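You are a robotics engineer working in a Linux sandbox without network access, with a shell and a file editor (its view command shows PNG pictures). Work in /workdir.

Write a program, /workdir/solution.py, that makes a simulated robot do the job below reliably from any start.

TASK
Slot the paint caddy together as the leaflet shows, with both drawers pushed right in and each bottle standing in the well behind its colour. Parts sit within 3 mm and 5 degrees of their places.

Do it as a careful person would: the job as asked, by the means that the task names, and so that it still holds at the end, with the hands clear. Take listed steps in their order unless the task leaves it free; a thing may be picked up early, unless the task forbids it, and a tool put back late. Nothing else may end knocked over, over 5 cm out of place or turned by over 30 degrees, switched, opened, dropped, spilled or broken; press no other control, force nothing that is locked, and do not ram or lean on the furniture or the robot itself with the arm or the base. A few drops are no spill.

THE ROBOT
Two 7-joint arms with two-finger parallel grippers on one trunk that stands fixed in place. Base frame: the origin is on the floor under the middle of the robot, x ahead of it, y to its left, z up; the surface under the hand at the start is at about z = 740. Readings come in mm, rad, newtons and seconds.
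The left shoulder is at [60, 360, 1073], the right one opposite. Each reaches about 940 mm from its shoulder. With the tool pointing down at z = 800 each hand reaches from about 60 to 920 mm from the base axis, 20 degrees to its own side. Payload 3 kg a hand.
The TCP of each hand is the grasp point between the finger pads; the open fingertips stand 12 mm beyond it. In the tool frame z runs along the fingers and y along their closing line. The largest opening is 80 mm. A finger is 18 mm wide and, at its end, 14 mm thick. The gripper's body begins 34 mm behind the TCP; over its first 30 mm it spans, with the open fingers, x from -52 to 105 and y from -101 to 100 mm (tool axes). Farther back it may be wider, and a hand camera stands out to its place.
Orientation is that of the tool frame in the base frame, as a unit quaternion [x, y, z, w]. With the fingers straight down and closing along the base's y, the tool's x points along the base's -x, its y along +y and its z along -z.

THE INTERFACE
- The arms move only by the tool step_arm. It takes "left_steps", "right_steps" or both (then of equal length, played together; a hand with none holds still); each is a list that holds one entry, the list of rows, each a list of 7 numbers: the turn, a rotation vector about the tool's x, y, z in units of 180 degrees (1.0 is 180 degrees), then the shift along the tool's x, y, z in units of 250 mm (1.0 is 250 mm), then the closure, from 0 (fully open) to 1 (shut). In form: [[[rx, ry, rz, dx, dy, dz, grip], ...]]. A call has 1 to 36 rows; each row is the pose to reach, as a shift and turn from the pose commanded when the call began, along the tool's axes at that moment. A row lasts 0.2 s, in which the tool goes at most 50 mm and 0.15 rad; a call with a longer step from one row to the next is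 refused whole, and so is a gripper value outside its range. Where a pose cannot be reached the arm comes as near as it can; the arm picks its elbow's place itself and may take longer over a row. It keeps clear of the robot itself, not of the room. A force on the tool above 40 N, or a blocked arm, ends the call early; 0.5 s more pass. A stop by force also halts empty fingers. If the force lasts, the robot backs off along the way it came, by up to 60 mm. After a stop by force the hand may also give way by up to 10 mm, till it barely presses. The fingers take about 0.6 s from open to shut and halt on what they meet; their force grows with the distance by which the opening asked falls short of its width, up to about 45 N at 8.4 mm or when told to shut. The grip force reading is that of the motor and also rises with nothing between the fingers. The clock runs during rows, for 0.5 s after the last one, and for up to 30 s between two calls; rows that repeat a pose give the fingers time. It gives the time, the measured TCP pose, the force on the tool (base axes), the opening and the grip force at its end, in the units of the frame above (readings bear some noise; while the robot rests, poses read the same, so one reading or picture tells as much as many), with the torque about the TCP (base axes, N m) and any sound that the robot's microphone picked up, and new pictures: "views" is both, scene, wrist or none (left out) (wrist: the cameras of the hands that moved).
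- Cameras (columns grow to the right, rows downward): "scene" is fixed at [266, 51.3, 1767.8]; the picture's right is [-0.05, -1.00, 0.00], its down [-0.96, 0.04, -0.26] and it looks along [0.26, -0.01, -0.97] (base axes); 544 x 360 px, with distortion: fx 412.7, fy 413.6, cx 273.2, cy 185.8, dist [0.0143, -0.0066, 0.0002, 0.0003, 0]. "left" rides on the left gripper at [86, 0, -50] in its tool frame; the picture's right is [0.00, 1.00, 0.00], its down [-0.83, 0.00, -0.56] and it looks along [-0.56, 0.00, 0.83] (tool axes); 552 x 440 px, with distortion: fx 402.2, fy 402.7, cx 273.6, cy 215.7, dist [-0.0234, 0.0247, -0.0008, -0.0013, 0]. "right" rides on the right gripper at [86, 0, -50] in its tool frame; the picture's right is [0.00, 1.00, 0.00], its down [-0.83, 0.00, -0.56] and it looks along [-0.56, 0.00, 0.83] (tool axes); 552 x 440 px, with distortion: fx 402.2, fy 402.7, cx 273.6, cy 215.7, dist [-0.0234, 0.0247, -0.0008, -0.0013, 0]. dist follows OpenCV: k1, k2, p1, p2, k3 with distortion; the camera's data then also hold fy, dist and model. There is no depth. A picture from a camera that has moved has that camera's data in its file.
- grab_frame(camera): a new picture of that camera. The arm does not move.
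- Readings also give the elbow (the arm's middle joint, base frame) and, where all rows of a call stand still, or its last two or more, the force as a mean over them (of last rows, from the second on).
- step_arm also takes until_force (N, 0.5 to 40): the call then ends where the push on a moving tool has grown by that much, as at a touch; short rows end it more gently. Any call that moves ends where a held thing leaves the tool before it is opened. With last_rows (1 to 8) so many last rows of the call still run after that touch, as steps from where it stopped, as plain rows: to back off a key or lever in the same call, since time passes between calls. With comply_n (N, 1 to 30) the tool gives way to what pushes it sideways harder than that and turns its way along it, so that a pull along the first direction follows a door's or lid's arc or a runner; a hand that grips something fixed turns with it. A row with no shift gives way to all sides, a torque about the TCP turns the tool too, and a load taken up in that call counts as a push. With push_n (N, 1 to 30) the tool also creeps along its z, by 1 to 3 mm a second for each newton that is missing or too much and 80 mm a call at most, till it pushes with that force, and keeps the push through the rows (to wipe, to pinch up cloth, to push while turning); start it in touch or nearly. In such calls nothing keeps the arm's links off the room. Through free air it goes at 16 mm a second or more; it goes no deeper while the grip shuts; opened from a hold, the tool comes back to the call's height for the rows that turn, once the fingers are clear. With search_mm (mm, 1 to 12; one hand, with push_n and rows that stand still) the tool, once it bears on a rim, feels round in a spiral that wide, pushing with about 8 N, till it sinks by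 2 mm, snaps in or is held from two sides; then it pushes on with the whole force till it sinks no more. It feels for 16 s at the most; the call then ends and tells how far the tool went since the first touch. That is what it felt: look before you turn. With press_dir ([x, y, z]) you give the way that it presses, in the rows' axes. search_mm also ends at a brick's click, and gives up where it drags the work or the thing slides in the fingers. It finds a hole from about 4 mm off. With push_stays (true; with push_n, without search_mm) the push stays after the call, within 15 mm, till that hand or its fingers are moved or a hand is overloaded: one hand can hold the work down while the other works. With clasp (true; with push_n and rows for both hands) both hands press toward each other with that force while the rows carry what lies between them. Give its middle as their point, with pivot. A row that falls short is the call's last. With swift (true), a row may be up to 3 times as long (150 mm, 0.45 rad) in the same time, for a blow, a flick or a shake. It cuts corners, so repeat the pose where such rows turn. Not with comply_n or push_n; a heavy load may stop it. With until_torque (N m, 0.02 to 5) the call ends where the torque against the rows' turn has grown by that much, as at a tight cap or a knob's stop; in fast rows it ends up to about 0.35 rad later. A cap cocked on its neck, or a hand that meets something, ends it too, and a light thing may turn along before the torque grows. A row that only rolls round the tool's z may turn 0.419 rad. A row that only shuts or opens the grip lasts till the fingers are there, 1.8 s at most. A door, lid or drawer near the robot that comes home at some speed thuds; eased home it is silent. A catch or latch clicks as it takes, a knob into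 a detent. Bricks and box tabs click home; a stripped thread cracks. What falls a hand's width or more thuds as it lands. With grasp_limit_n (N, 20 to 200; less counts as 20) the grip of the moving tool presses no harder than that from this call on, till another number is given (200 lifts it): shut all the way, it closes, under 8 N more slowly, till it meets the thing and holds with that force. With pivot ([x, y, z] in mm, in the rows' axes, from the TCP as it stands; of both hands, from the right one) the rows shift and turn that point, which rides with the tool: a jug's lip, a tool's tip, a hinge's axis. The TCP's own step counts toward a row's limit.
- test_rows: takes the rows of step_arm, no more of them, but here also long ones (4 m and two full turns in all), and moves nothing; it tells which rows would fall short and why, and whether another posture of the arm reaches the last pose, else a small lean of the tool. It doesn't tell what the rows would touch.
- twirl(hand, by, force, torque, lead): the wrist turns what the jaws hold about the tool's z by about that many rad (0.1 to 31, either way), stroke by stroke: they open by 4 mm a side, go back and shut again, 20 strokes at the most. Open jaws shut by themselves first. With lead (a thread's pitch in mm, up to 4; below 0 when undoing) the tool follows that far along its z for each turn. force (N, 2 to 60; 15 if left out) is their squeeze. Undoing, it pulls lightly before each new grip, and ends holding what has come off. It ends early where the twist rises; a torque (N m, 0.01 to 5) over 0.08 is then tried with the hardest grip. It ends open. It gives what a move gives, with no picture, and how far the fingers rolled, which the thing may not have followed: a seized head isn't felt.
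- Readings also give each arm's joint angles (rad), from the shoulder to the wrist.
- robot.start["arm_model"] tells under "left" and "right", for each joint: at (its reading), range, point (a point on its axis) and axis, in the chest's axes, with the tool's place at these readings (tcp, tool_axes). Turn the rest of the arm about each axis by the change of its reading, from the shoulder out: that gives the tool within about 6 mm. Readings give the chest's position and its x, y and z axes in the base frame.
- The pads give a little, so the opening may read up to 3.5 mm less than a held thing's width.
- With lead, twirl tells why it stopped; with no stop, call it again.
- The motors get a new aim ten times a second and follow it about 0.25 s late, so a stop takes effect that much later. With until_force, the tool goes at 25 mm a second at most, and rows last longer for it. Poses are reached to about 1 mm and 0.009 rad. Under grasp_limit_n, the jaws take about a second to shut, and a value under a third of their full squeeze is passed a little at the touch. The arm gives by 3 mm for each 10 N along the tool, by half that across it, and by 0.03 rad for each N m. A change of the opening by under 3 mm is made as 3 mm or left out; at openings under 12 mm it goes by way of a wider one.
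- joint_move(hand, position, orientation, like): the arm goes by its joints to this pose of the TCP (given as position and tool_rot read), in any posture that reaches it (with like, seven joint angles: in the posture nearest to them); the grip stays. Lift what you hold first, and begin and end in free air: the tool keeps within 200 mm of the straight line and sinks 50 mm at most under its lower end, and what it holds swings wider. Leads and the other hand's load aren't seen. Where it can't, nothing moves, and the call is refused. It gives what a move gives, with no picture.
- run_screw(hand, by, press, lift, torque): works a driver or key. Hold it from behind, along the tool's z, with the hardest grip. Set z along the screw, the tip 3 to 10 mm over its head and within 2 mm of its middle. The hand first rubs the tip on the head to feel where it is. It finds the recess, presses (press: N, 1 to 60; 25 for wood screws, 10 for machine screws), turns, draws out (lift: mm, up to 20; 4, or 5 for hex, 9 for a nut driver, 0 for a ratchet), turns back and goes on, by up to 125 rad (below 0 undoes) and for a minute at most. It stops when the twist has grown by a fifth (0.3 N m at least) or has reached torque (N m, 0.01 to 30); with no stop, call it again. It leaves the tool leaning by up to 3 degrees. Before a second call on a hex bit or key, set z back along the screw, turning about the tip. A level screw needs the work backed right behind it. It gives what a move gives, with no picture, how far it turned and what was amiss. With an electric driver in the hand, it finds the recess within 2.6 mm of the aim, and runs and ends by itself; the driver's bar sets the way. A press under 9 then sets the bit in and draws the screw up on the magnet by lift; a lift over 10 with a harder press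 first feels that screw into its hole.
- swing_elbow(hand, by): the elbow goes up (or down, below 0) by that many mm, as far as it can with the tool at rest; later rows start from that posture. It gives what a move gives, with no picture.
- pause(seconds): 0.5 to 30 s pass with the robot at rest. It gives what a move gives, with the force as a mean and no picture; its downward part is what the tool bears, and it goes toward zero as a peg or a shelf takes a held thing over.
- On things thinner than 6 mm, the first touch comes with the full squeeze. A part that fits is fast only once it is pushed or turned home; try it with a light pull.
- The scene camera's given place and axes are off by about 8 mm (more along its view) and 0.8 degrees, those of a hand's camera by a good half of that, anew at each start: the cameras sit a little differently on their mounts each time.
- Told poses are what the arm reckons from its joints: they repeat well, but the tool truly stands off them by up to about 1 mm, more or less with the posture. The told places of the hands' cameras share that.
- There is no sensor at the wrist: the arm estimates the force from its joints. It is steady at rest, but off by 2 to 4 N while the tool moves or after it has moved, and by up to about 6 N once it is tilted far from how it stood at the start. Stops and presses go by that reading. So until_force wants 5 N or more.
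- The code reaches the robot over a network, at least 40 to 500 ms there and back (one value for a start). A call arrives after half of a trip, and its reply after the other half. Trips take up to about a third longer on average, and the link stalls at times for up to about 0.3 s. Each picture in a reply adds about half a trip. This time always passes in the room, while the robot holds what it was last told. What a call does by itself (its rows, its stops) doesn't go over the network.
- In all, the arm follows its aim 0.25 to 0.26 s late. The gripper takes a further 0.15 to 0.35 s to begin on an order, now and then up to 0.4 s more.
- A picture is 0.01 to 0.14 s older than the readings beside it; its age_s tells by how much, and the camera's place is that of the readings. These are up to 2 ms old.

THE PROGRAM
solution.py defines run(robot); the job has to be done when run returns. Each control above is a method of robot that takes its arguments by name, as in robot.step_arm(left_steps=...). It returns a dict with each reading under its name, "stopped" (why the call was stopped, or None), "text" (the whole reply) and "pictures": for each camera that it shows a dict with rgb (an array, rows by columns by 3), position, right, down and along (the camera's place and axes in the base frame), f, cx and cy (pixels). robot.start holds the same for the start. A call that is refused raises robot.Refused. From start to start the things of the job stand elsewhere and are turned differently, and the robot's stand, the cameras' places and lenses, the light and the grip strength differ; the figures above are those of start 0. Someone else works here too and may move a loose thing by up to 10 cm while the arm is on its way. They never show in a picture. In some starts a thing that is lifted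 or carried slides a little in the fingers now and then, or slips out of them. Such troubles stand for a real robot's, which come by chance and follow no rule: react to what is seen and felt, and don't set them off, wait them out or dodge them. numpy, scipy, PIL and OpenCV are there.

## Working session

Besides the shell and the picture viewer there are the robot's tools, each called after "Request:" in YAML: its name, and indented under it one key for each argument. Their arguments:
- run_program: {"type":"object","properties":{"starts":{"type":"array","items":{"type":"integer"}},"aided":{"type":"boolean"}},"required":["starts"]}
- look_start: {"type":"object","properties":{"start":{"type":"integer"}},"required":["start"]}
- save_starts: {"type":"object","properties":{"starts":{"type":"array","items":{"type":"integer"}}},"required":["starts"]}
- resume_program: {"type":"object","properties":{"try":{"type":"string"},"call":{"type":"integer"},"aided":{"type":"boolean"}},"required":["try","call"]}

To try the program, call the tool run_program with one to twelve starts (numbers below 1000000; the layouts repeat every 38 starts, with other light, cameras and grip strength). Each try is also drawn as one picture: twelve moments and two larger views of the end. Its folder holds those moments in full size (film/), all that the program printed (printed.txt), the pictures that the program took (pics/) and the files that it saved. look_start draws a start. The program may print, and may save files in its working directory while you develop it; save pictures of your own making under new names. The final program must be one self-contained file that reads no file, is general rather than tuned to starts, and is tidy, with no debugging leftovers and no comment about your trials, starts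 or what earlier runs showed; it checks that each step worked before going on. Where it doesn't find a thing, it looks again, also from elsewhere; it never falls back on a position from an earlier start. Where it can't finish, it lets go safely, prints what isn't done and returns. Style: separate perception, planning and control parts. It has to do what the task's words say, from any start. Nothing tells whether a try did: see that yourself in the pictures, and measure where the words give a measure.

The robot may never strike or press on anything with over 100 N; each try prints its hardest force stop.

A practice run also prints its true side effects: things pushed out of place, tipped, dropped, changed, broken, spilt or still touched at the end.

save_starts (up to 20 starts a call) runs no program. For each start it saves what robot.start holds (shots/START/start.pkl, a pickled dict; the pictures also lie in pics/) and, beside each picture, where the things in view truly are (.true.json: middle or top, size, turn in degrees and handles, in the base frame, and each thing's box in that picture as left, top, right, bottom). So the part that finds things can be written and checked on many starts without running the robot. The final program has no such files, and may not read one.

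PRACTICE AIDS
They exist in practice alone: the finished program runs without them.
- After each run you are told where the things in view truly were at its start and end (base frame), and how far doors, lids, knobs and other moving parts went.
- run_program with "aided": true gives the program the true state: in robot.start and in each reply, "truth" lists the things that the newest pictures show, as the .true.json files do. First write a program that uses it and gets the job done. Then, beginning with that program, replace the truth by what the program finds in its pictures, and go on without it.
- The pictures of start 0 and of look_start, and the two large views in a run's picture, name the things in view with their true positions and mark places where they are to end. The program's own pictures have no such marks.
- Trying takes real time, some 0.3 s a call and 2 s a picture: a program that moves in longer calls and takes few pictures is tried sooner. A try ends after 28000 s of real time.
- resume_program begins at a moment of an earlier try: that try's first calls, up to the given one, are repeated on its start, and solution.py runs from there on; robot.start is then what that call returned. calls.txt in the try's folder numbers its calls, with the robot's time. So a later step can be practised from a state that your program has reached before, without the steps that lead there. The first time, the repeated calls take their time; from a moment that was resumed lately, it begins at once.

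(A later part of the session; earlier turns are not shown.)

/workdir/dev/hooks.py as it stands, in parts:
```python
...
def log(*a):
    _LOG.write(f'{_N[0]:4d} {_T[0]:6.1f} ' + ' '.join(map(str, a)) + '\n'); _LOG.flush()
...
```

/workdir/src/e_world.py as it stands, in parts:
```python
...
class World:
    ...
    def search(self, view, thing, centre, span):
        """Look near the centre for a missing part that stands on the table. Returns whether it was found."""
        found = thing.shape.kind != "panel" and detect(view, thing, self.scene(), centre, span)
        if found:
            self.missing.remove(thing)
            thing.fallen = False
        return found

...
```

```bash
cd /workdir && sed -n 1,330p src/f_plan.py
```

```text
# ======================================================================================
# Planning
# ======================================================================================

DOWN = turn(Y * np.pi)
CAMERA_AXIS = unit((-0.56, 0, 0.83))
OPEN = 80.0
FAST, STEADY, GENTLE = (45.0, 0.14), (25.0, 0.1), (10.0, 0.05)  # mm and rad per row
TRAVEL_LEVEL = TABLE + 90
BLOCKED = 6.0  # the cost of having to move a loose part out of the way


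def tool_pose(point, yaw, pitch=0.0):
    """Fingers down with the camera facing yaw; with pitch they lean the way that it faces."""
    return shift(*point) @ turn(Z * yaw) @ turn(-Y * pitch) @ DOWN


def view_pose(point, distance, yaw, pitch):
    """The tool's pose at which its camera looks at a point from this far."""
    axes = tool_pose((0, 0, 0), yaw, pitch)
    return shift(*(point - carry(axes, CAMERA_PLACE + distance * CAMERA_AXIS))) @ axes


def swing_and_yaw(pose):
    """A tool's attitude as a lean from the vertical (a rotation vector) and a turn about the vertical."""
    swing = unit(np.cross(-Z, pose[:3, 2])) * np.arccos(np.clip(-pose[2, 2], -1, 1))
    return swing, yaw_of(turn(-swing) @ pose @ DOWN)


def hand_boxes(opening):
    body = [box(46, 204, (-66, -34)), box(66, 204, (-100, -66)), box((-52, -23), 36, (-78, -42))]
    camera = [box((72, 108), 32, (-78, -44)), box((23, 100), 32, (-110, -70))]
    wrist = [box(96, 96, (-155, -100)), box(260, 260, (-290, -155))]
    return np.concatenate([finger_boxes(opening), body, camera, wrist])


def separation(poses, boxes, things):
    """For each pose and thing, how far at least the boxes at that pose stay from the thing."""
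    middles, halves = boxes.mean(1), (boxes[:, 1] - boxes[:, 0]) / 2
    result = np.zeros((len(poses), len(things)))
    for k, thing in enumerate(things):
        theirs, relative = thing.shape.boxes, inv(thing.pose) @ poses
        own = relative[:, :3, :3].swapaxes(1, 2)
        # Gaps are measured across the faces of both, and across the thing's upright edges.
        ways = np.hstack([own, np.broadcast_to(np.eye(3), own.shape), unit(np.cross(own + 1e-6 * X, Z))]).swapaxes(1, 2)
        apart = ((middles @ own + relative[:, None, :3, 3]) @ ways)[:, :, None] - (theirs.mean(1) @ ways)[:, None]
        extents = (halves @ np.abs(own @ ways))[:, :, None] + ((theirs[:, 1] - theirs[:, 0]) / 2 @ np.abs(ways))[:, None]
        result[:, k] = (np.abs(apart) - extents).max(3).min((1, 2))
    return result


def marker(pose, boxes):
    """A stand-in obstacle, for the other hand or for room that has to stay free."""
    return Thing("marker", Shape("marker", boxes), pose)


def raised(pose, boxes, level=TRAVEL_LEVEL):
    return shift(z=max(0.0, level - lowest(pose, boxes))) @ pose


def backed_off(tool, distance):
    """The tool's pose, drawn back as nearly upward as the plane of its pads allows."""
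    across = tool[:3, 1]
    return shift(*distance * unit(Z - across[2] * across)) @ tool


class Reach:
    """What one arm can reach, worked out from its build with the elbow up."""

    def __init__(self, model, chest):
        points = np.array(model["point"])
        wrist = (points[5] - model["tcp"]) @ np.transpose(model["tool_axes"])
        self.shoulder = carry(chest, points[1])
        self.side = np.sign(self.shoulder[1])
        self.upper, self.lower = np.linalg.norm(points[[3, 5]] - points[[1, 3]], axis=1)
        self.crank = np.arccos(abs(unit(points[5] - points[3]) @ model["axis"][4]))
        self.offset, self.length = np.hypot(*wrist[:2]), -wrist[2]
        rolls = np.array(model["range"][6]) * -np.dot(model["axis"][6], model["tool_axes"][2])
        self.roll_middle, self.roll_span = rolls.mean(), np.ptp(rolls) / 2

    def azimuth(self, point):
        return np.arctan2(point[1] - self.shoulder[1], point[0] - self.shoulder[0])

    def posture(self, poses):
        """For each pose: the arm's stretch (1 is straight), and the wrist's roll from mid-range, height and backward bend."""
        axis = poses[:, :3, 2]
        flange = poses[:, :3, 3] - self.length * axis - self.shoulder
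        forearm = ahead = unit(flange * (1, 1, 0))
        for _ in range(3):
            # The wrist's centre lies off the tool's axis, back along the forearm; "ahead" decides where they align.
            guide = forearm + 0.25 * ahead
            back = unit(axis * (guide * axis).sum(1, keepdims=True) - guide)
            wrist = flange + self.offset * back
            span, outward = np.linalg.norm(wrist, axis=1, keepdims=True), unit(wrist)
            cosine = (span ** 2 + self.lower ** 2 - self.upper ** 2) / (2 * span * self.lower)
            dip = np.arccos(np.clip(cosine, -1, 1)) + self.crank
            forearm = np.cos(dip) * outward + np.sin(dip) * unit(outward * outward[:, 2:] - Z)
        roll = np.arctan2((back * poses[:, :3, 1]).sum(1), (back * poses[:, :3, 0]).sum(1))
        lean = np.linalg.norm(axis[:, :2], axis=1)
        bend = lean * (axis * unit(ahead - forearm * (forearm * ahead).sum(1, keepdims=True))).sum(1)
        # A wrist that is bent backward may hang below the tool's axis.
        height = self.shoulder[2] + np.where(bend > 0.04, flange[:, 2] - self.offset * lean, wrist[:, 2])
        return span[:, 0] / (self.upper + self.lower), wrap(roll - self.roll_middle), height, bend

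    def strain(self, poses):
        """A cost for each pose: 0 where it is easy to reach, infinite where it is out of reach."""
        stretch, roll, height, bend = self.posture(poses)
        across = -self.side * poses[:, 1, 3]
        shares = np.array([(stretch - 0.9) / 0.096, (0.52 - stretch) / 0.14, (across - 100) / 160,
                           (np.abs(roll) - self.roll_span + rad(40)) / rad(33), (TABLE + 150 - height) / 48, (bend - 0.05) / 0.15])
        return np.where(shares.max(0) > 1, np.inf, 2 * (np.maximum(shares, 0) ** 3).sum(0))

    def drawn_in(self, pose, by):
        return shift(*by * unit((self.shoulder - pose[:3, 3]) * (1, 1, 0))) @ pose

    def within(self, pose):
        """The pose, drawn in toward the shoulder as far as it takes for the arm to be long enough."""
        poses = np.array([self.drawn_in(pose, by) for by in range(0, 60, 3)])
        return poses[np.argmax(self.posture(poses)[0] < 0.997)]

    def line(self, start, end, pace=FAST):
        """Poses along the straight way to the end, turning the way that the wrist can."""
        (swing, yaw), (end_swing, end_yaw) = swing_and_yaw(start), swing_and_yaw(end)
        rolls = self.posture(np.array([start, end]))[1]
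        likely = self.azimuth(end[:3, 3]) - self.azimuth(start[:3, 3]) + rolls[1] - rolls[0]
        spin, way = likely + wrap(end_yaw - yaw - likely), (end - start)[:3, 3]
        count = int(max(np.linalg.norm(way) / pace[0], (abs(spin) + np.linalg.norm(end_swing - swing)) / pace[1])) + 1
        return [shift(*start[:3, 3] + s * way) @ turn(swing + s * (end_swing - swing)) @ tool_pose((0, 0, 0), yaw + s * spin)
                for s in np.arange(1, count + 1) / count]


def plan_travel(reach, start, end, boxes, obstacles):
    """Waypoints from start to end: up, across above all that stands on the table, and down."""
    options = []
    for rise, inward in sorted(itertools.product((0, 25, 50, 85, 130, 200), (0, 80, 160)), key=sum):
        a, b = (raised(pose, boxes, TRAVEL_LEVEL + rise) for pose in (start, end))
        way = [a, reach.drawn_in(a, inward), reach.drawn_in(b, inward), b] if inward else [a, b]
        poses = np.array([a] + [p for leg in zip(way, way[1:]) for p in reach.line(*leg, (15, 0.1))])
        room = np.minimum(separation(poses, boxes, obstacles).min(1, initial=99), lowest(poses, boxes) - TRAVEL_LEVEL + 25)
        unreachable = np.isinf(reach.strain(poses[1:])).mean()
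        options.append((min(room.min(), 15) - 30 * unreachable, way + [end]))
        if options[-1][0] >= 15:
            break
    return max(options, key=lambda option: option[0])[1]


def plan_view(arm, world, point, distance, yaw, pitch):
    """A free, reachable pose that is as like the wanted view of the point as can be, and its cost."""
    changes = np.array(list(itertools.product((0, 50, 100, 170), rad(np.arange(-90, 91, 15)), rad((-15, 0, 15)))))
    poses = np.array([view_pose(point, distance + d, yaw + y, pitch + p) for d, y, p in changes])
    boxes = arm.boxes()
    free = (separation(poses, boxes, world.obstacles()).min(1, initial=99) > 25) & (lowest(poses, boxes) > TRAVEL_LEVEL + 10)
    costs = np.where(free, np.abs(changes) @ (0.01, 1.5, 2.0) + arm.reach.strain(poses), np.inf)
    return poses[costs.argmin()], costs.min()


@dataclass(eq=False)
class Grasp:
    """A way to hold a part: the tool's pose in the part's frame, the width between the pads, and a cost."""
    pose: np.ndarray
    width: float
    opening: float
    cost: float = 0.0


def leaning_grasps(point, yaw, width, opening, pitches, cost=0.0):
    """Grasps that lean about the closing line, with the fingertips no lower than in the upright one."""
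    grasps = []
    for pitch in rad(pitches):
        dip = 10 * abs(np.sin(pitch)) + 12 * (np.cos(pitch) - 1)
        grasps.append(Grasp(shift(z=dip) @ tool_pose(point, yaw, pitch), width, opening, cost + abs(pitch) * 2))
    return grasps


def lying_grasps(point, up, across, width, depths):
    """Grasps over a face that is up when the part lies, with the fingertips reaching these depths below it."""
    face = make_pose(point, np.c_[np.cross(across, up), across, up])
    return [Grasp(face @ g.pose, width, g.opening, g.cost) for depth, yaw in itertools.product(depths, (0, np.pi))
            for g in leaning_grasps((0, 0, 12 - depth), yaw, width, min(width + 18, OPEN), LEANS[:5], 4 / depth)]


LEANS = (0, -15, 15, -30, 30, -42, 42)
# Long parts are held off their middle toward the camera, which then sees past their end.
FITTING_GRASPS = {
    SHORT_PANEL: leaning_grasps((0, 0, 14), 0, 6, 24, LEANS),
    BACK_PANEL: leaning_grasps((-26, 0, 14), 0, 6, 24, LEANS[:5]) + leaning_grasps((-42, 0, 14), 0, 6, 24, LEANS[:4], 0.3),
    TOP: [g for side, x in itertools.product((1, -1), (19, 40)) for g in leaning_grasps(
        (-side * x, WELL_Y, 22), (1 - side) * np.pi / 2, 36, 56, (0, -15, 15, -30), (x - 19) / 50)],
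    DRAWER: [Grasp(tool_pose((0, -21, 36), -np.pi / 2, rad(-15)), 58, 76)],
    BOTTLE: leaning_grasps((0, 0, 49), 0, 24, 48, (0, -15, 15)) + leaning_grasps((0, 0, 49), 0, 24, 48, (-30, 30), 1.0),
}
MOVING_GRASPS = {
    SHORT_PANEL: FITTING_GRASPS[SHORT_PANEL],
    BACK_PANEL: [g for x in (-26, -42) for g in leaning_grasps((x, 0, 14), 0, 6, 24, LEANS, -(26 + x) / 50)],
    TOP: [g for x, yaw in itertools.product((-45, -19, 19, 45), (0, np.pi)) for g in leaning_grasps(
        (x, WELL_Y, 22), yaw, 36, 56, LEANS, abs(x) / 50)],
    DRAWER: [g for yaw, width in ((-90, 58), (90, 58), (0, 66), (180, 66)) for g in leaning_grasps(
        (0, 0, 40), rad(yaw), width, min(width + 18, OPEN), LEANS, (width - 58) / 16)],
    BOTTLE: leaning_grasps((0, 0, 49), 0, 24, 48, LEANS) + [
        g for yaw in rad((0, 5, 10)) for g in leaning_grasps((0, 0, 46), yaw, 24, 40, (-52, -60), 1.0)],
}
RESCUE_GRASPS = {
    SHORT_PANEL: [g for z, across, width in ((0, X, 66), (12, X, 66), (0, Z, 60))
                  for g in lying_grasps((0, 3, z), Y, across, width, (4.4, 7, 12))] + lying_grasps((33, 0, 0), X, Y, 6, (18,)),
    BACK_PANEL: [g for x, width in ((0, 60), (28, 60), (56, 44))
                 for g in lying_grasps((x, 3, 0), Y, Z, width, (4.4, 7, 12))] + lying_grasps((69, 0, 0), X, Y, 6, (18,)),
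    DRAWER: [g for up, across in itertools.product((X, -X, Y, -Y, -Z), (X, Y, Z)) if not up @ across
             for g in lying_grasps(21 * Z + up * (29, 33, 21), up, across, across @ (58, 66, 42), (16,))],
    BOTTLE: [g for z in (18, 10) for g in lying_grasps((12, 0, z), X, Y, 24, (21.5, 18))],
}


def alike(poses, shape):
    """For each pose of a part, all those in which it looks the same."""
    return np.array(poses)[:, None] @ shape.symmetry


def crowding(world, poses, boxes, obstacles):
    """A cost for how close the boxes come to things at each pose, and which loose parts are in their way."""
    apart = separation(poses, boxes, obstacles)
    loose = np.array([world.is_loose(thing) for thing in obstacles])
    blocked = apart < np.where(loose, 5, 1)
    costs = np.where(blocked, np.where(loose, BLOCKED, np.inf), 0.6 * np.clip(1 - apart / 15, 0, 1) ** 2).sum(1)
    return costs, blocked


def blockers(world, poses, boxes, obstacles):
    return [thing for thing, hit in zip(obstacles, crowding(world, poses, boxes, obstacles)[1].any(0)) if hit]


def hand_costs(arm, world, poses, opening, obstacles):
    """The cost of bringing the open hand down to each of the poses (in an array of any shape)."""
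    flat, boxes = poses.reshape(-1, 4, 4), hand_boxes(opening)
    costs = np.maximum(arm.reach.strain(flat), arm.reach.strain(shift(z=80) @ flat))
    costs[lowest(flat, boxes) < TABLE + 1.5] = np.inf
    possible = np.isfinite(costs)
    if possible.any():
        costs[possible] += crowding(world, flat[possible], boxes, obstacles)[0]
    return costs.reshape(poses.shape[:-2])


def pick_costs(arms, world, thing, poses, grasps, obstacles):
    """For each pose of a part, the cost of the best way to take it there."""
    poses = alike(poses, thing.shape)
    return np.min([hand_costs(arm, world, poses @ grasp.pose, grasp.opening, obstacles).min(1) + grasp.cost
                   for arm, grasp in itertools.product(arms, grasps)], axis=0)


@dataclass
class Transfer:
    """How a part gets from one place to another. Its pose at each end is the one of its alike poses that suits.

    If the other hand takes it over at the goal, that is the onward transfer.
    """
    cost: float
    arm: object = None
    grasp: Grasp = None
    source: np.ndarray = None
    goal: np.ndarray = None
    onward: object = None

    def legs(self):
        return [self] if self.onward is None else [self, self.onward]


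def plan_transfers(arms, world, thing, sources, goals, grasps, goal_costs=0.0):
    """For each source, the cheapest way to carry the thing from there to one of the goals."""
    sources, goals, obstacles = alike(sources, thing.shape), alike(goals, thing.shape), world.obstacles(thing)
    best = [Transfer(np.inf)] * len(sources)
    for arm, grasp in itertools.product(arms, grasps) if len(goals) else ():
        picks = hand_costs(arm, world, sources @ grasp.pose, grasp.opening, obstacles) + grasp.cost
        if (picks.min(1) < [transfer.cost for transfer in best]).any():
            places = hand_costs(arm, world, goals @ grasp.pose, grasp.opening, obstacles) + np.reshape(goal_costs, (-1, 1))
            index = np.unravel_index(places.argmin(), places.shape)
            for k, costs in enumerate(picks + places[index]):
                if costs.min() < best[k].cost:
                    best[k] = Transfer(costs.min(), arm, grasp, sources[k, costs.argmin()], goals[index])
    return best


# The room that the caddy takes up, and that the hand needs before it to put the drawers in.
WORK_SPACE = np.array([box(190, (-50, 60), (0, 100)), box(210, (-135, -40), (0, 100)),
                       box(290, (-175, -40), (50, 100)), box(340, (-110, 145), (92, 130))])


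def at_site(world, boxes):
    """A marker at the caddy's site, as a list that is empty till the site is chosen."""
    return [] if world.site is None else [marker(world.site, boxes)]


def free_spots(world, thing, keep_out, count=40):
    """Roomy places on the mat near a part, in several turns each, and a cost for each."""
    points = FLOOR_PLAN[::5, ::5].reshape(-1, 3)
    points = points[(np.abs(points[:, 1]) < 380) & (points[:, 0] > 330)]
    radius = np.linalg.norm(thing.shape.corners[:, :2], axis=1).max()
    poses, column = np.array([shift(*point) for point in points]), np.array([box(1, 1, (0, 60))])
    obstacles = [*world.obstacles(thing), *keep_out, *at_site(world, WORK_SPACE)]
    room = np.minimum(separation(poses, column, obstacles).min(1), world.room(points) - 20) - radius
    costs = np.linalg.norm(points - thing.pose[:3, 3], axis=1) / 200 + 3 * np.clip(1 - room / 70, 0, 1) ** 2
    order = [k for k in costs.argsort() if room[k] > 12]
    chosen = order[:count // 2] + order[count // 2::6][:count // 2]
    turns = spins(1 if thing.shape is BOTTLE else 12)
    return (poses[chosen][:, None] @ turns).reshape(-1, 4, 4), np.repeat(costs[chosen], len(turns))


def resting_places(arms, world, thing, keep_out=()):
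    """Where a part can wait for its turn, and a cost for each: a panel in the holder, any other on the mat."""
    if thing.shape.kind == "panel":
        slots = world.holder.pose @ np.reshape(world.empty_places(thing, world.holder), (-1, 4, 4))
        return slots, crowding(world, slots, thing.shape.boxes, world.obstacles(thing, world.holder))[0]
    spots, costs = free_spots(world, thing, keep_out)
    obstacles = world.obstacles(thing) + at_site(world, CADDY.boxes)
    return spots, costs + np.minimum(pick_costs(arms, world, thing, spots, FITTING_GRASPS[thing.shape][:1], obstacles), 4)


def plan_parking(arms, world, thing, keep_out=(), goals=None):
    """How to set a loose part down elsewhere: out of the way, or where it can be taken on to one of the goals."""
    spots, costs = resting_places(arms, world, thing, keep_out)
    if goals is not None:
        costs = costs + [onward.cost for onward in plan_transfers(arms, world, thing, spots, goals, FITTING_GRASPS[thing.shape])]
    return plan_transfers(arms, world, thing, [thing.pose], spots, MOVING_GRASPS[thing.shape], costs)[0]


def is_hemmed_in(arms, world, thing):
    """Whether the finished caddy would keep the hands from a part that they can take now."""
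    now, later = (pick_costs(arms, world, thing, [thing.pose], MOVING_GRASPS[thing.shape], world.obstacles(thing) + extra)[0]
                  for extra in ([], at_site(world, CADDY.boxes)))
    return later > now + 3
```

```bash
cd /workdir && grep -v "= push" runs/037_start37/log.txt | awk '$1>=232 && $1<=266' | sed -E 's/fit_short_panel>|fit_part>|fetch>|fit_drawer>|fit_bottle>|attempt>| cpu0\.[0-9]|panel //g; s/  +/ /g' | cut -c1-170
```

```text
 232 404.4 r LOOK park>put_down>set_down drawer:FOUND[ 600. -375.] 
 232 404.4 PICK drawer 0.0 r w58 lean 15>15 tcp [ 0. -21. 36.]
 233 405.8 r pick>grip>set_opening 2 [599.7, -375.4, 857.1] F [1, 1, 0] w 78.4 J [0.4, 0.4, -0.5, 2.3, 0.3, 0.6, 0.8]
 234 406.7 r grip>travel>go>raise_elbow swing_elbow [599.7, -375.4, 857.1] F [1, 1, 0] w 78.4 J [0.4, 0.4, -0.5, 2.3, 0.3, 0.6, 0.8]
 234 406.7 TEXT right hand out of reach, approached as far as the arm can: row 1 [0.445, 0.365, -0.457, 2.251, 0.288, 0.581, 0.824]
 235 410.4 r grip>travel>go>move 15 [617.4, -365.4, 858.7] F [0, 1, 0] w 78.4 J [0.2, 0.5, -0.2, 2.0, -0.0, 0.9, -0.5]
 236 410.4 r LOOK pick>grip>expect drawer:0.4/0.1 
 237 411.6 r pick>grip>move 2 [617.7, -364.9, 844.0] F [1, 2, 0] w 78.4 J [0.2, 0.5, -0.2, 2.0, -0.0, 0.9, -0.5]
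 238 415.8 r pick>grip>feel 18 [618.3, -364.7, 775.9] F [1, 1, 2] w 78.4 J [0.2, 0.6, -0.2, 2.0, 0.0, 0.8, -0.5]
 239 415.8 r LOOK enter_drawer>pick>grip drawer:0.3/0.1 
 240 418.0 r pick>grip>close_on>set_opening 2 [618.2, -364.7, 775.9] F [1, 1, 2] w 57.6 J [0.2, 0.6, -0.2, 2.0, 0.0, 0.8, -0.5]
 241 419.2 r enter_drawer>pick>move 3 [618.1, -364.8, 787.2] F [1, 2, -1] w 57.6 J [0.2, 0.6, -0.2, 2.0, 0.0, 0.8, -0.5]
 242 421.1 r pick>lift>move 6 [617.4, -364.8, 898.3] F [0, 2, 0] w 57.6 J [0.3, 0.4, -0.2, 2.0, -0.0, 1.0, -0.5]
 243 428.3 r hover>travel>go>move 33 [587.0, -131.6, 903.9] F [3, -1, 0] w 57.6 J [0.2, 0.3, 0.2, 2.3, -0.4, 0.4, -2.4]
 244 428.3 r LOOK enter_drawer>hover base:1.2/0.0 HELD drawer d=[-0.55 0.34 -0.37] r=[-0.04 -0.19 -0.15] sup=[ 1. 98.] 
 245 431.0 r enter_drawer>move 9 [550.3, -135.8, 792.8] F [1, 0, 0] w 57.6 J [0.4, 0.5, -0.0, 2.3, -0.6, 0.1, -2.3]
 246 432.0 r enter_drawer>line_up>move 2 [559.0, -135.3, 793.6] F [2, 0, -1] w 57.6 J [0.4, 0.5, -0.0, 2.3, -0.6, 0.1, -2.3]
 247 433.0 r enter_drawer>line_up>settle>move 2 [559.0, -135.4, 793.6] F [1, 0, -1] w 57.6 J [0.4, 0.5, -0.0, 2.3, -0.6, 0.1, -2.3]
 248 434.1 r enter_drawer>line_up>settle>move 2 [558.8, -135.3, 792.4] F [2, -1, -1] w 57.6 J [0.4, 0.5, -0.0, 2.3, -0.6, 0.1, -2.3]
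 249 435.1 r enter_drawer>line_up>settle>move 2 [558.6, -136.1, 793.6] F [2, -1, -1] w 57.6 J [0.4, 0.5, -0.0, 2.3, -0.6, 0.1, -2.3]
 250 436.1 r enter_drawer>line_up>settle>move 2 [559.1, -135.4, 793.2] F [2, 0, 0] w 57.6 J [0.4, 0.5, -0.0, 2.3, -0.6, 0.1, -2.3]
 251 436.1 r LOOK enter_drawer>line_up base:0.4/0.0 HELD drawer d=[-0. -0.22 0.04] r=[-0.03 -0.08 0.04] sup=[ 1. 98.] 
 252 439.6 r enter_drawer>feel 13 [583.0, -131.2, 792.4] F [1, -1, -1] w 57.6 J [0.4, 0.5, -0.0, 2.2, -0.6, 0.2, -2.2]
 254 441.9 r enter_drawer>feel 7 [610.1, -131.1, 792.9] F [0, -1, 0] w 57.6 J [0.3, 0.6, 0.0, 2.2, -0.5, 0.2, -2.3]
 255 443.3 r enter_drawer>let_go>set_opening 2 [610.1, -131.0, 793.0] F [0, -1, 0] w 69.6 J [0.3, 0.6, 0.0, 2.2, -0.5, 0.2, -2.3]
 256 444.3 r enter_drawer>move 2 [602.6, -131.1, 793.0] F [2, 0, 0] w 69.6 J [0.3, 0.6, 0.0, 2.2, -0.6, 0.2, -2.2]
 257 445.8 r enter_drawer>lift>move 4 [601.9, -131.8, 859.4] F [1, 0, 0] w 69.6 J [0.2, 0.4, 0.1, 2.2, -0.5, 0.3, -2.3]
 258 447.6 r push_home>set_opening 2 [601.9, -131.7, 859.3] F [1, 0, 0] w 0.0 J [0.2, 0.4, 0.1, 2.2, -0.5, 0.3, -2.3]
 259 448.8 r push_home>travel>go>move 3 [572.7, -132.1, 894.9] F [2, -1, 0] w 0.0 J [0.6, 0.3, -0.3, 2.4, -1.0, 0.1, -1.8]
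 260 448.8 r LOOK push_home base:0.3/0.1 
 261 450.3 r push_home>move 3 [572.4, -132.1, 844.9] F [2, -2, 1] w 0.0 J [0.7, 0.4, -0.4, 2.3, -1.2, 0.0, -1.6]
 262 454.5 r push_home>feel 18 [572.2, -131.4, 777.2] F [2, -1, 0] w 0.0 J [0.8, 0.6, -0.5, 2.1, -1.9, -0.1, -0.8]
 263 457.6 r push_home>feel 12 [616.7, -131.5, 776.2] F [0, -2, 0] w 0.0 J [0.7, 0.7, -0.4, 2.1, -1.3, -0.1, -1.4]
 264 459.6 r push_home>move 6 [572.6, -132.0, 776.3] F [2, -1, 0] w 0.0 J [0.8, 0.7, -0.5, 2.1, -1.8, -0.1, -0.8]
 265 461.2 r push_home>lift>move 5 [572.1, -131.1, 860.4] F [2, -3, 0] w 0.0 J [1.3, 0.8, -1.1, 2.0, -2.0, -0.5, -0.5]
 266 462.9 r view_front>view_point>set_opening 2 [572.2, -131.1, 860.4] F [2, -2, 0] w 80.0 J [1.3, 0.8, -1.1, 2.0, -2.0, -0.5, -0.5]
```

```bash
cd /workdir && python - <<'E'
import re,glob,collections
rows=[]
for f in sorted(glob.glob('runs/03[3-7]*/log.txt')):
    for l in open(f):
        m=re.search(r'^\s*(\d+)\s+[\d.]+ ([rl]) (\S+) .* J \[(.*?)\]',l)
        if m:
            J=list(map(float,m.group(4).split(',')))
            rows.append((f.split('/')[1],int(m.group(1)),m.group(3),J))
print(len(rows))
import numpy as np
J=np.array([r[3] for r in rows])
for t in (1.0,1.2,1.4,1.57,1.8,2.2):
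    runs=collections.Counter(r[0] for r in rows if abs(r[3][4])>t)
    print(t,len(runs),sum(runs.values()))
seen=set()
for r in rows:
    if abs(r[3][4])>1.45 and r[0] not in seen:
        seen.add(r[0]); seq=[x for x in rows if x[0]==r[0] and abs(x[3][4])>1.45]
        print(r[0],len(seq),r[1],r[2][-40:],r[3], 'max',max(abs(x[3][4]) for x in seq))
import pickle
s=pickle.load(open(glob.glob('shots/*/start.pkl')[0],'rb'))
print(s['arm_model']['right']['range'], s['arm_model']['right']['at'])
E
```

```text
7827
1.0 30 512
1.2 24 288
1.4 22 181
1.57 19 151
1.8 10 89
2.2 3 66
033_start32 6 242 grip>travel>go>move [0.1, 1.1, -0.2, 1.0, 1.6, 0.7, 1.3] max 1.6
034_start12 6 241 fetch>pick>grip>feel [0.3, 0.4, -0.2, 2.5, -1.7, 0.0, -1.1] max 1.7
034_start14 7 207 attempt>fit_drawer>push_home>feel [1.2, 0.6, -0.6, 2.3, -1.5, -0.0, -0.9] max 1.9
034_start7 12 191 attempt>fit_drawer>push_home>move [0.6, 0.3, 0.2, 2.4, -1.6, 0.2, -1.2] max 2.1
034_start8 9 178 attempt>fit_drawer>push_home>feel [1.1, 0.5, -0.3, 2.2, -1.8, 0.1, -0.8] max 2.1
035_start16 11 344 grip>travel>go>move [-0.1, 0.4, 0.5, 2.2, 2.0, -0.1, -0.9] max 2.8
035_start19 6 280 attempt>fit_drawer>push_home>move [0.9, 0.4, -0.2, 2.3, -2.0, -0.1, -1.2] max 2.3
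035_start32 4 188 attempt>fit_drawer>push_home>feel [0.6, 0.7, -0.1, 2.0, -1.7, 0.0, -1.3] max 1.9
036_start21 3 198 attempt>fit_drawer>push_home>feel [0.6, 0.6, 0.1, 2.2, -1.6, 0.3, -1.0] max 1.6
036_start23 3 235 attempt>fit_drawer>push_home>feel [0.3, 0.4, 0.4, 2.5, -1.6, 0.5, -0.6] max 1.6
036_start24 9 184 attempt>fit_drawer>push_home>feel [0.5, 0.5, 0.2, 2.3, -1.7, 0.4, -0.8] max 1.9
036_start25 2 216 attempt>fit_drawer>push_home>feel [0.8, 0.5, -0.1, 2.2, -1.5, 0.3, -0.9] max 1.5
036_start26 4 214 attempt>fit_drawer>push_home>move [0.4, 0.3, -0.1, 2.3, -1.5, 0.1, -1.3] max 1.9
036_start27 7 166 attempt>fit_drawer>push_home>feel [0.7, 0.6, 0.2, 2.2, -1.6, 0.3, -1.1] max 1.8
036_start28 2 212 attempt>fit_drawer>push_home>feel [0.7, 0.5, -0.1, 2.2, -1.5, 0.3, -1.0] max 1.5
037_start30 3 266 attempt>fit_drawer>push_home>feel [0.6, 0.5, -0.0, 2.3, -1.5, 0.3, -0.8] max 1.5
037_start31 7 260 attempt>fit_drawer>push_home>feel [0.5, 0.5, 0.3, 2.3, -1.6, 0.5, -0.9] max 1.8
037_start32 5 207 attempt>fit_drawer>push_home>feel [0.5, 0.6, -0.1, 2.1, -1.5, 0.2, -1.2] max 1.7
037_start33 4 187 attempt>fit_drawer>push_home>feel [0.9, 0.7, -0.2, 2.0, -1.6, 0.0, -1.3] max 1.9
037_start34 5 160 attempt>fit_drawer>push_home>feel [0.9, 0.5, -0.0, 2.3, -1.5, 0.3, -0.9] max 1.6
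037_start36 5 181 attempt>fit_drawer>push_home>feel [1.0, 0.6, -0.1, 2.2, -1.5, 0.2, -1.0] max 1.7
037_start37 61 262 attempt>fit_drawer>push_home>feel [0.8, 0.6, -0.5, 2.1, -1.9, -0.1, -0.8] max 2.9
[[-2.86234, 2.86234], [-1.72788, 1.72788], [-2.86234, 2.86234], [0.10472, 3.03687], [-2.86234, 2.86234], [-0.57596, 3.12414], [-3.64774, 2.07694]] [0.14835, 0.07348, 0.08692, 2.20418, -0.0082, 0.86394, 0.24016]
```

```bash
cd /workdir && sed -n 330,562p src/f_plan.py; sed -n 296,368p src/h_job.py
```

```text
def best_goal(arm, world, thing, grasp, goals, goal_costs):
    """The goal that is cheapest for a part held in this way, and its cost."""
    goals = alike(goals, thing.shape)
    if not goals.size:
        return None, np.inf
    costs = hand_costs(arm, world, goals @ grasp.pose, grasp.opening, world.obstacles(thing))
    costs += np.reshape(goal_costs, (len(goals), -1))
    return goals.reshape(-1, 4, 4)[costs.argmin()], costs.min()


def plan_laying_down(arm, world):
    """A pose for the held part just above a free spot, in whatever way it hangs from fingers that point down."""
    spots, costs = free_spots(world, arm.held, ())
    tools = (spots[:, None] @ spins(4) @ DOWN @ shift(*-arm.held.local[:3, 3])).reshape(-1, 4, 4)
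    tools[:, 2, 3] += TABLE + 2 - lowest(tools, arm.boxes())
    costs = np.repeat(costs, 4) + hand_costs(arm, world, tools, arm.grasp.opening, world.obstacles())
    return (tools[costs.argmin()] if len(costs) else arm.pose) @ arm.held.local


STAND_OFF = 160.0
MEETINGS = np.array(list(itertools.product((430, 500, 570), rad((0, -25, 25)), rad((0, -20, -40)), rad((0, -15, 15)))))
MEETING_POSES = np.array([shift(x, 0, TABLE + 260) @ turn(Z * yaw) @ turn(Y * pitch) @ turn(X * roll)
                          for x, yaw, pitch, roll in MEETINGS])


def plan_meeting(giver, taker, given, taken):
    """Where a part goes from one hand to the other, given both tools' poses in its frame, and the cost."""
    down, across = unit(given[:3, 2] + taken[:3, 2]), taker.reach.side * unit(given[:3, 2] - taken[:3, 2])
    poses = MEETING_POSES @ inv(make_pose((given + taken)[:3, 3] / 2, np.c_[np.cross(down, across), across, -down]))
    costs = 0.5 * np.abs(MEETINGS[:, 1:]).sum(1)
    for arm, tool in ((giver, given), (taker, taken)):
        costs = costs + np.maximum(arm.reach.strain(poses @ tool), arm.reach.strain(poses @ tool @ shift(z=-STAND_OFF)))
        costs[lowest(poses @ tool, hand_boxes(OPEN)) < TABLE + 170] = np.inf
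    return poses[costs.argmin()], costs.min()


def rescue_picks(arm, world, thing, count=16):
    """The cheapest ways for a hand to pick up a part as it lies."""
    sources, obstacles, picks = alike([thing.pose], thing.shape)[0], world.obstacles(thing), []
    for grasp in RESCUE_GRASPS.get(thing.shape, []):
        for source in sources[(sources @ grasp.pose)[:, 2, 2] < -0.6]:
            way = np.array([backed_off(source @ grasp.pose, distance) for distance in (0, 15, 30)])
            cost = hand_costs(arm, world, way, grasp.opening, obstacles).max() + grasp.cost + abs(way[0, 2, 1])
            picks.append(Transfer(cost, arm, grasp, source))
    return sorted((pick for pick in picks if np.isfinite(pick.cost)), key=lambda pick: pick.cost)[:count]


def plan_rescue(arms, world, thing):
    """How a fallen part is stood up again: by one hand if it can, or else by handing it to the other."""
    goals, goal_costs = resting_places(arms, world, thing)
    grasps, symmetry = MOVING_GRASPS[thing.shape], thing.shape.symmetry
    best = plan_transfers(arms, world, thing, [thing.pose], goals, grasps, goal_costs)[0]
    for giver, taker in (arms, arms[::-1]):
        places = [(grasp, *best_goal(taker, world, thing, grasp, goals, goal_costs)) for grasp in grasps]
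        for pick, (grasp, goal, place_cost) in itertools.product(rescue_picks(giver, world, thing), places):
            cost, giving = 2 + pick.cost + place_cost + grasp.cost, [marker(pick.grasp.pose, hand_boxes(pick.grasp.opening))]
            for flip in symmetry[np.abs(symmetry[:, :3, :3] @ grasp.pose[:3, 2] @ pick.grasp.pose[:3, 2] + 0.2) < 0.35]:
                way = np.array([flip @ grasp.pose @ shift(z=-distance) for distance in (0, 25, 50)])
                if cost < best.cost and (room := separation(way, hand_boxes(grasp.opening), giving).min()) > 4:
                    meeting, strain = plan_meeting(giver, taker, pick.grasp.pose, way[0])
                    if (total := cost + strain + 5 / room) < best.cost:
                        onward = Transfer(place_cost, taker, grasp, meeting @ flip, goal)
                        best = Transfer(total, giver, pick.grasp, pick.source, meeting, onward)
    return best


@dataclass
class Drag:
    """How a part that cannot be taken where it lies is pushed along the table with the fingertips."""
    cost: float
    arm: object = None
    opening: float = 0.0
    start: np.ndarray = None
    way: np.ndarray = None


HOOK_GAP = 5.0


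def hooks(thing):
    """Ways to set the fingertips behind a face or an edge: the push's direction, the opening and the tool's poses."""
    level_axis = thing.pose[:3, np.abs(thing.pose[2, :3]).argmin()]
    frames = turn(Z * np.arctan2(level_axis[1], level_axis[0])) @ spins(8)
    sides = [(frame, 4) for frame in frames[::2]] + [(frame, 2) for frame in frames[1::2] if thing.fallen]
    for points, (frame, count) in itertools.product(carry(thing.pose, thing.shape.corners).reshape(-1, 8, 3), sides):
        points = carry(inv(frame), points)
        face = points[points[:, 0].argsort()[:count]]
        levels = [z for z in (TABLE + 1.6, TABLE + BASE_HEIGHT + 1.6, face[:, 2].min() + 2) if z < face[:, 2].mean()]
        for yaws, opening in (((0, 180), np.clip(np.ptp(face[:, 1]) - 40, 0, 70)), ((-90, 90), 0.0)):
            tips, poses = corners(finger_boxes(opening)[::3]), []
            for z, yaw, lean in itertools.product(levels, rad(yaws), rad((0, -14, 14, -28, 28, -40, 40))):
                tool = tool_pose((0, 0, 0), yaw, lean)
                x = face[:, 0].min() - HOOK_GAP - carry(tool, tips)[:, 0].max()
                poses.append(frame @ shift(x, face[:, 1].mean(), z - carry(tool, tips)[:, 2].min()) @ tool)
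            if poses:
                yield frame[:3, 0], opening, np.array(poses)


def plan_drag(arms, world, thing, onward):
    """The push after which the next step is cheapest; onward gives that step's cost as things then stand."""
    before, obstacles, options = thing.pose, world.obstacles(*thing.family()), []
    loose = np.array([world.is_loose(other) for other in obstacles])
    for (direction, opening, starts), arm in itertools.product(hooks(thing), arms):
        costs = hand_costs(arm, world, starts, opening, obstacles) + 2 * np.arccos(np.clip(-starts[:, 2, 2], -1, 1))
        costs[separation(starts, hand_boxes(opening), thing.family()).min(1) < 1.5] = np.inf
        for distance in (20, 35, 55, 75, 100):
            ends = shift(*(distance + HOOK_GAP) * direction) @ starts
            costs = np.maximum(costs, hand_costs(arm, world, ends, opening, obstacles))
            swept = np.array([shift(*share * distance * direction) @ before for share in np.linspace(0, 1, 5)])
            apart = separation(swept, thing.shape.boxes, obstacles)
            struck = (apart < np.minimum(3, apart[0] - 1.5)).any(0)
            room, room_before = (world.room(carry(pose, thing.shape.corners)).min() for pose in swept[[-1, 0]])
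            if np.isinf(costs.min()) or (struck & ~loose).any() or room < min(12, room_before + 1):
                break
            cost = distance / 100 + costs.min() + BLOCKED * struck.sum()
            options.append(Drag(cost, arm, opening, starts[costs.argmin()], distance * direction))
    best, judged = Drag(np.inf), set()
    for drag in sorted(options, key=lambda option: option.cost):
        if drag.cost < best.cost and tuple(drag.way.round()) not in judged:
            judged.add(tuple(drag.way.round()))
            thing.pose = shift(*drag.way) @ before
            drag.cost += onward()
            best = min(best, drag, key=lambda option: option.cost)
    thing.pose = before
    return best


def remoteness(arms, thing):
    """How far a part is from the nearer shoulder."""
    return min(np.linalg.norm(thing.pose[:2, 3] - arm.reach.shoulder[:2]) for arm in arms)


def rescue_cost(arms, world, thing):
    """The cost of standing a fallen part up; where there is no way yet, a high one that falls with the room round it."""
    room = np.minimum(separation(thing.pose[None], thing.shape.boxes, world.obstacles(thing)), 80)
    return min(plan_rescue(arms, world, thing).cost, 30 + 10 * ((1 - room / 80) ** 2).sum())


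PUSH_LEAN = rad(-28)


def pushing_pose(x, y):
    """In the caddy's frame: shut fingers lean in under the top, with their leading edge at x, y."""
    return tool_pose((x, y, BASE_HEIGHT + 14), -np.pi / 2, PUSH_LEAN) @ shift(-9, 0, -12)


DRAWER_OUT, DRAWER_LET_GO = shift(0, -78, 1), shift(0, -30, 1)


def drawer_way(side, height):
    """From a drawer's place: its poses as it goes in, one corner first, which leaves more room for error."""
    return np.array([shift(side * x, y, height) @ turn(Z * side * rad(yaw)) @ shift(-side * 29, -33)
                     for x, y, yaw in ((26.5, -45, 7), (26.5, -30.5, 7), (30.3, -30.5, 7), (30.5, -29, 0), (29, -24, 0))])


def base_sites(arms, world):
    """Poses for the base, its present one first, and how badly each suits the building for reach and room."""
    sites = np.array([world.base.pose] + [flat_pose(x, y, rad(yaw)) for x, y, yaw in itertools.product(
        range(380, 721, 20), range(-160, 161, 20), range(-135, -44, 15))])
    outline = np.c_[rectangle(170, 175, 0, -35), np.zeros(4)]
    outline = np.vstack([outline, (outline + np.roll(outline, 1, 0)) / 2, outline.mean(0)])
    room = world.room(outline @ sites[:, :3, :3].swapaxes(1, 2) + sites[:, None, :3, 3]).min(1)
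    costs = np.where(room > 10, np.clip(1 - room / 40, 0, 1), np.inf)
    keys = [pushing_pose(x, -60) for x in DRAWER_X] + [tool_pose((0, 0, 100), np.pi / 2)]
    strains = np.array([[arm.reach.strain(sites @ key) for key in keys] for arm in arms])
    costs += np.minimum(strains, 4).sum((0, 1)) + np.where(np.isinf(strains).all(0).any(0), np.inf, 0)
    return sites, costs + crowding(world, sites, WORK_SPACE, world.obstacles(*world.base.family()))[0]


def holder_sites(arms, world):
    """Poses for the holder, its present one and some a little off its own place, and how hard its panels are to reach there."""
    holder = world.holder
    offsets = [distance * spin[:3, 0] - world.holder_shift for distance in (18, 34) for spin in spins(12)]
    sites = np.array([shift(*offset) @ holder.pose for offset in (0 * X, *offsets)])
    costs = [pick_costs(arms, world, panel, sites @ panel.local, FITTING_GRASPS[panel.shape], [world.leaflet])
             for panel in holder.children]
    return sites, np.maximum(np.max(costs, axis=0) - 1, 0)


def slide_paths(start, sites, count):
    """Ways to each site: it turns either way round, and before, while or after it shifts."""
    even = np.linspace(0, 1, count)
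    early, late = np.minimum(2 * even, 1), np.maximum(2 * even - 1, 0)
    short = wrap(np.arctan2(sites[:, 1, 0], sites[:, 0, 0]) - yaw_of(start))
    paths = np.tile(np.eye(4), (len(sites), 6, count, 1, 1))
    timings = ((even, even), (early, late), (late, early))
    for k, (spin, (shifting, turning)) in enumerate(itertools.product((short, short - np.sign(short) * 2 * np.pi), timings)):
        yaws = yaw_of(start) + spin[:, None] * turning
        paths[:, k, :, :3, :3] = Rotation.from_rotvec(yaws.reshape(-1, 1) * Z).as_matrix().reshape(-1, count, 3, 3)
        paths[:, k, :, :3, 3] = start[:3, 3] + ((sites - start)[:, None, :3, 3] * (1, 1, 0)) * shifting[:, None]
    return paths


@dataclass
class Slide:
    """How the base or the holder is slid along the table by a panel that stands in it."""
    cost: float
    arm: object = None
    grasp: Grasp = None
    path: np.ndarray = None


def plan_slide(arms, world, handle, sites, costs):
    """The best of the sites and the way there; no arm is named if the first one, the present, does well enough."""
    carrier, count = handle.parent, 25
    obstacles, best = world.obstacles(*carrier.family()), Slide(costs[0] - 1)
    costs = costs + np.linalg.norm((sites - carrier.pose)[:, :2, 3], axis=1) / 400
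    chosen = costs.argsort()[:150]
    paths = slide_paths(carrier.pose, sites[chosen], count)
    apart = separation(paths.reshape(-1, 4, 4), carrier.shape.boxes, obstacles).reshape(-1, count, len(obstacles))
    loose = np.array([world.is_loose(thing) for thing in obstacles])
    grazed = (apart < np.minimum(12, apart[:, :1] - 1)).any(1)
    turned = np.abs(wrap(np.diff(np.arctan2(paths[..., 1, 0], paths[..., 0, 0])))).sum(-1)
    totals = (costs[chosen, None] + 0.2 * turned).ravel() + np.where(grazed, np.where(loose, BLOCKED, np.inf), 0).sum(1)
    totals[world.room(paths[..., :3, 3]).min(-1).ravel() < min(90, world.room(carrier.pose[:3, 3]) - 10)] = np.inf
    grasps = [Grasp(spin @ g.pose, g.width, g.opening, g.cost) for g in MOVING_GRASPS[handle.shape] for spin in spins(2)]
    others = [thing for thing in carrier.family() if thing is not handle]
    grasps = [g for g in grasps if separation((handle.pose @ g.pose)[None], hand_boxes(g.opening), others).min() > 1]
    for k, arm, grasp in itertools.product(totals.argsort()[:200], arms, grasps):
        if totals[k] + grasp.cost < best.cost:
            path = paths.reshape(-1, count, 4, 4)[k]
            hands = hand_costs(arm, world, path @ handle.local @ grasp.pose, grasp.opening, obstacles)
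            best = min(best, Slide(totals[k] + grasp.cost + hands.max(), arm, grasp, path), key=lambda slide: slide.cost)
    return best


def misfit(thing, target):
    """How far the corners of a part are from those of its target, across the way that it goes in."""
    errors = carry(inv(target) @ thing.pose, thing.shape.corners) - thing.shape.corners
    return np.abs(errors[:, [0, 2] if thing.shape is DRAWER else [0, 1]]).max()


        raise Setback(f"the {thing.name} does not go in")

    def confirm(self, view, thing):
        """Go on counting a part as seated only if this view, or else one from another side, shows it in its place."""
        sides = iter(yaw_of(thing.parent.pose) + rad((90, 50, 130)))
        while not self.world.is_seated(view, thing):
            if (side := next(sides, None)) is None:
                self.world.lose(thing)
                raise Setback(f"the {thing.name} is not in its place")
            view, _ = self.view_point(thing.pose[:3, 3], 230, lambda _: side)

    def set_down(self, arm, goal):
        """Lower the held part till it rests, and let go of it."""
        thing = arm.held
        self.travel(arm, self.above(arm, arm.tool_for(goal)))
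        self.look(arm)
        arm.move(arm.tool_for(shift(z=15) @ goal), pace=GENTLE)
        arm.feel(arm.tool_for(shift(z=-6) @ goal))
        arm.let_go()
        self.lift(arm)
        self.world.lose(thing)
        self.look(arm)

    def put_down(self, arm, goal):
        """Leave the held part at one of its resting places."""
        thing, holder = arm.held, self.world.holder
        if thing.shape.kind == "panel":
            places = alike(self.world.empty_places(thing, holder), thing.shape).reshape(-1, 4, 4)
            self.slot_in(arm, holder, min(places, key=lambda place: change(holder.pose @ place, goal)))
        else:
            self.set_down(arm, goal)

    def put_away(self, arm):
        """Get rid of the held part: to a resting place, or if that fails, to any free spot."""
        thing, second_try = arm.held, arm.held is self.hard_to_place
        self.hard_to_place = thing
        goal, cost = best_goal(arm, self.world, thing, arm.hold, *resting_places(self.arms, self.world, thing))
        if cost < BLOCKED + 2 and not second_try:
            self.put_down(arm, goal)
        else:
            self.set_down(arm, plan_laying_down(arm, self.world))

    def clear_way(self, boxes_at, ignoring, depth=0):
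        """Park the first loose part that is in the way of these boxes at these poses. Returns whether one was."""
        world = self.world
        in_way = [t for boxes, poses in boxes_at for t in blockers(world, np.array(poses), boxes, world.obstacles(*ignoring))]
        in_way = [thing for thing in in_way if world.is_loose(thing)]
        if in_way:
            keep_out = [marker(pose, boxes) for boxes, poses in boxes_at for pose in poses]
            self.park(in_way[0], plan_parking(self.arms, world, in_way[0], keep_out), depth + 1)
        return bool(in_way)

    def is_blocked(self, thing, plan, depth=0):
        if plan.arm is None or depth > 3:
            raise Setback(f"there is no way to take the {thing.name}")
        hands = [(hand_boxes(leg.grasp.opening), [leg.source @ leg.grasp.pose, leg.goal @ leg.grasp.pose]) for leg in plan.legs()]
        return self.clear_way(hands, [thing], depth)

    def park(self, thing, plan, depth=0):
        """Carry out a plan that ends at a resting place, or else do the first thing that clears its way."""
        if not self.is_blocked(thing, plan, depth):
            last = self.pick(thing, plan)
            self.put_down(last.arm, last.goal)

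    def push(self, things, onward):
        """Push one of the things to where the next step gets cheapest. Returns whether there was a way."""
        world = self.world
        plans = [(plan_drag(self.arms, world, thing, partial(onward, thing)), thing) for thing in things if self.pushes[thing] < 8]
        drag, thing = min(plans, key=lambda plan: plan[0].cost, default=(Drag(np.inf), None))
        if drag.arm is None:
            return False
        arm, planned = drag.arm, thing.pose
        shifts = [shift(*drag.way * share) for share in (0, 0.3, 0.65, 1)]
```

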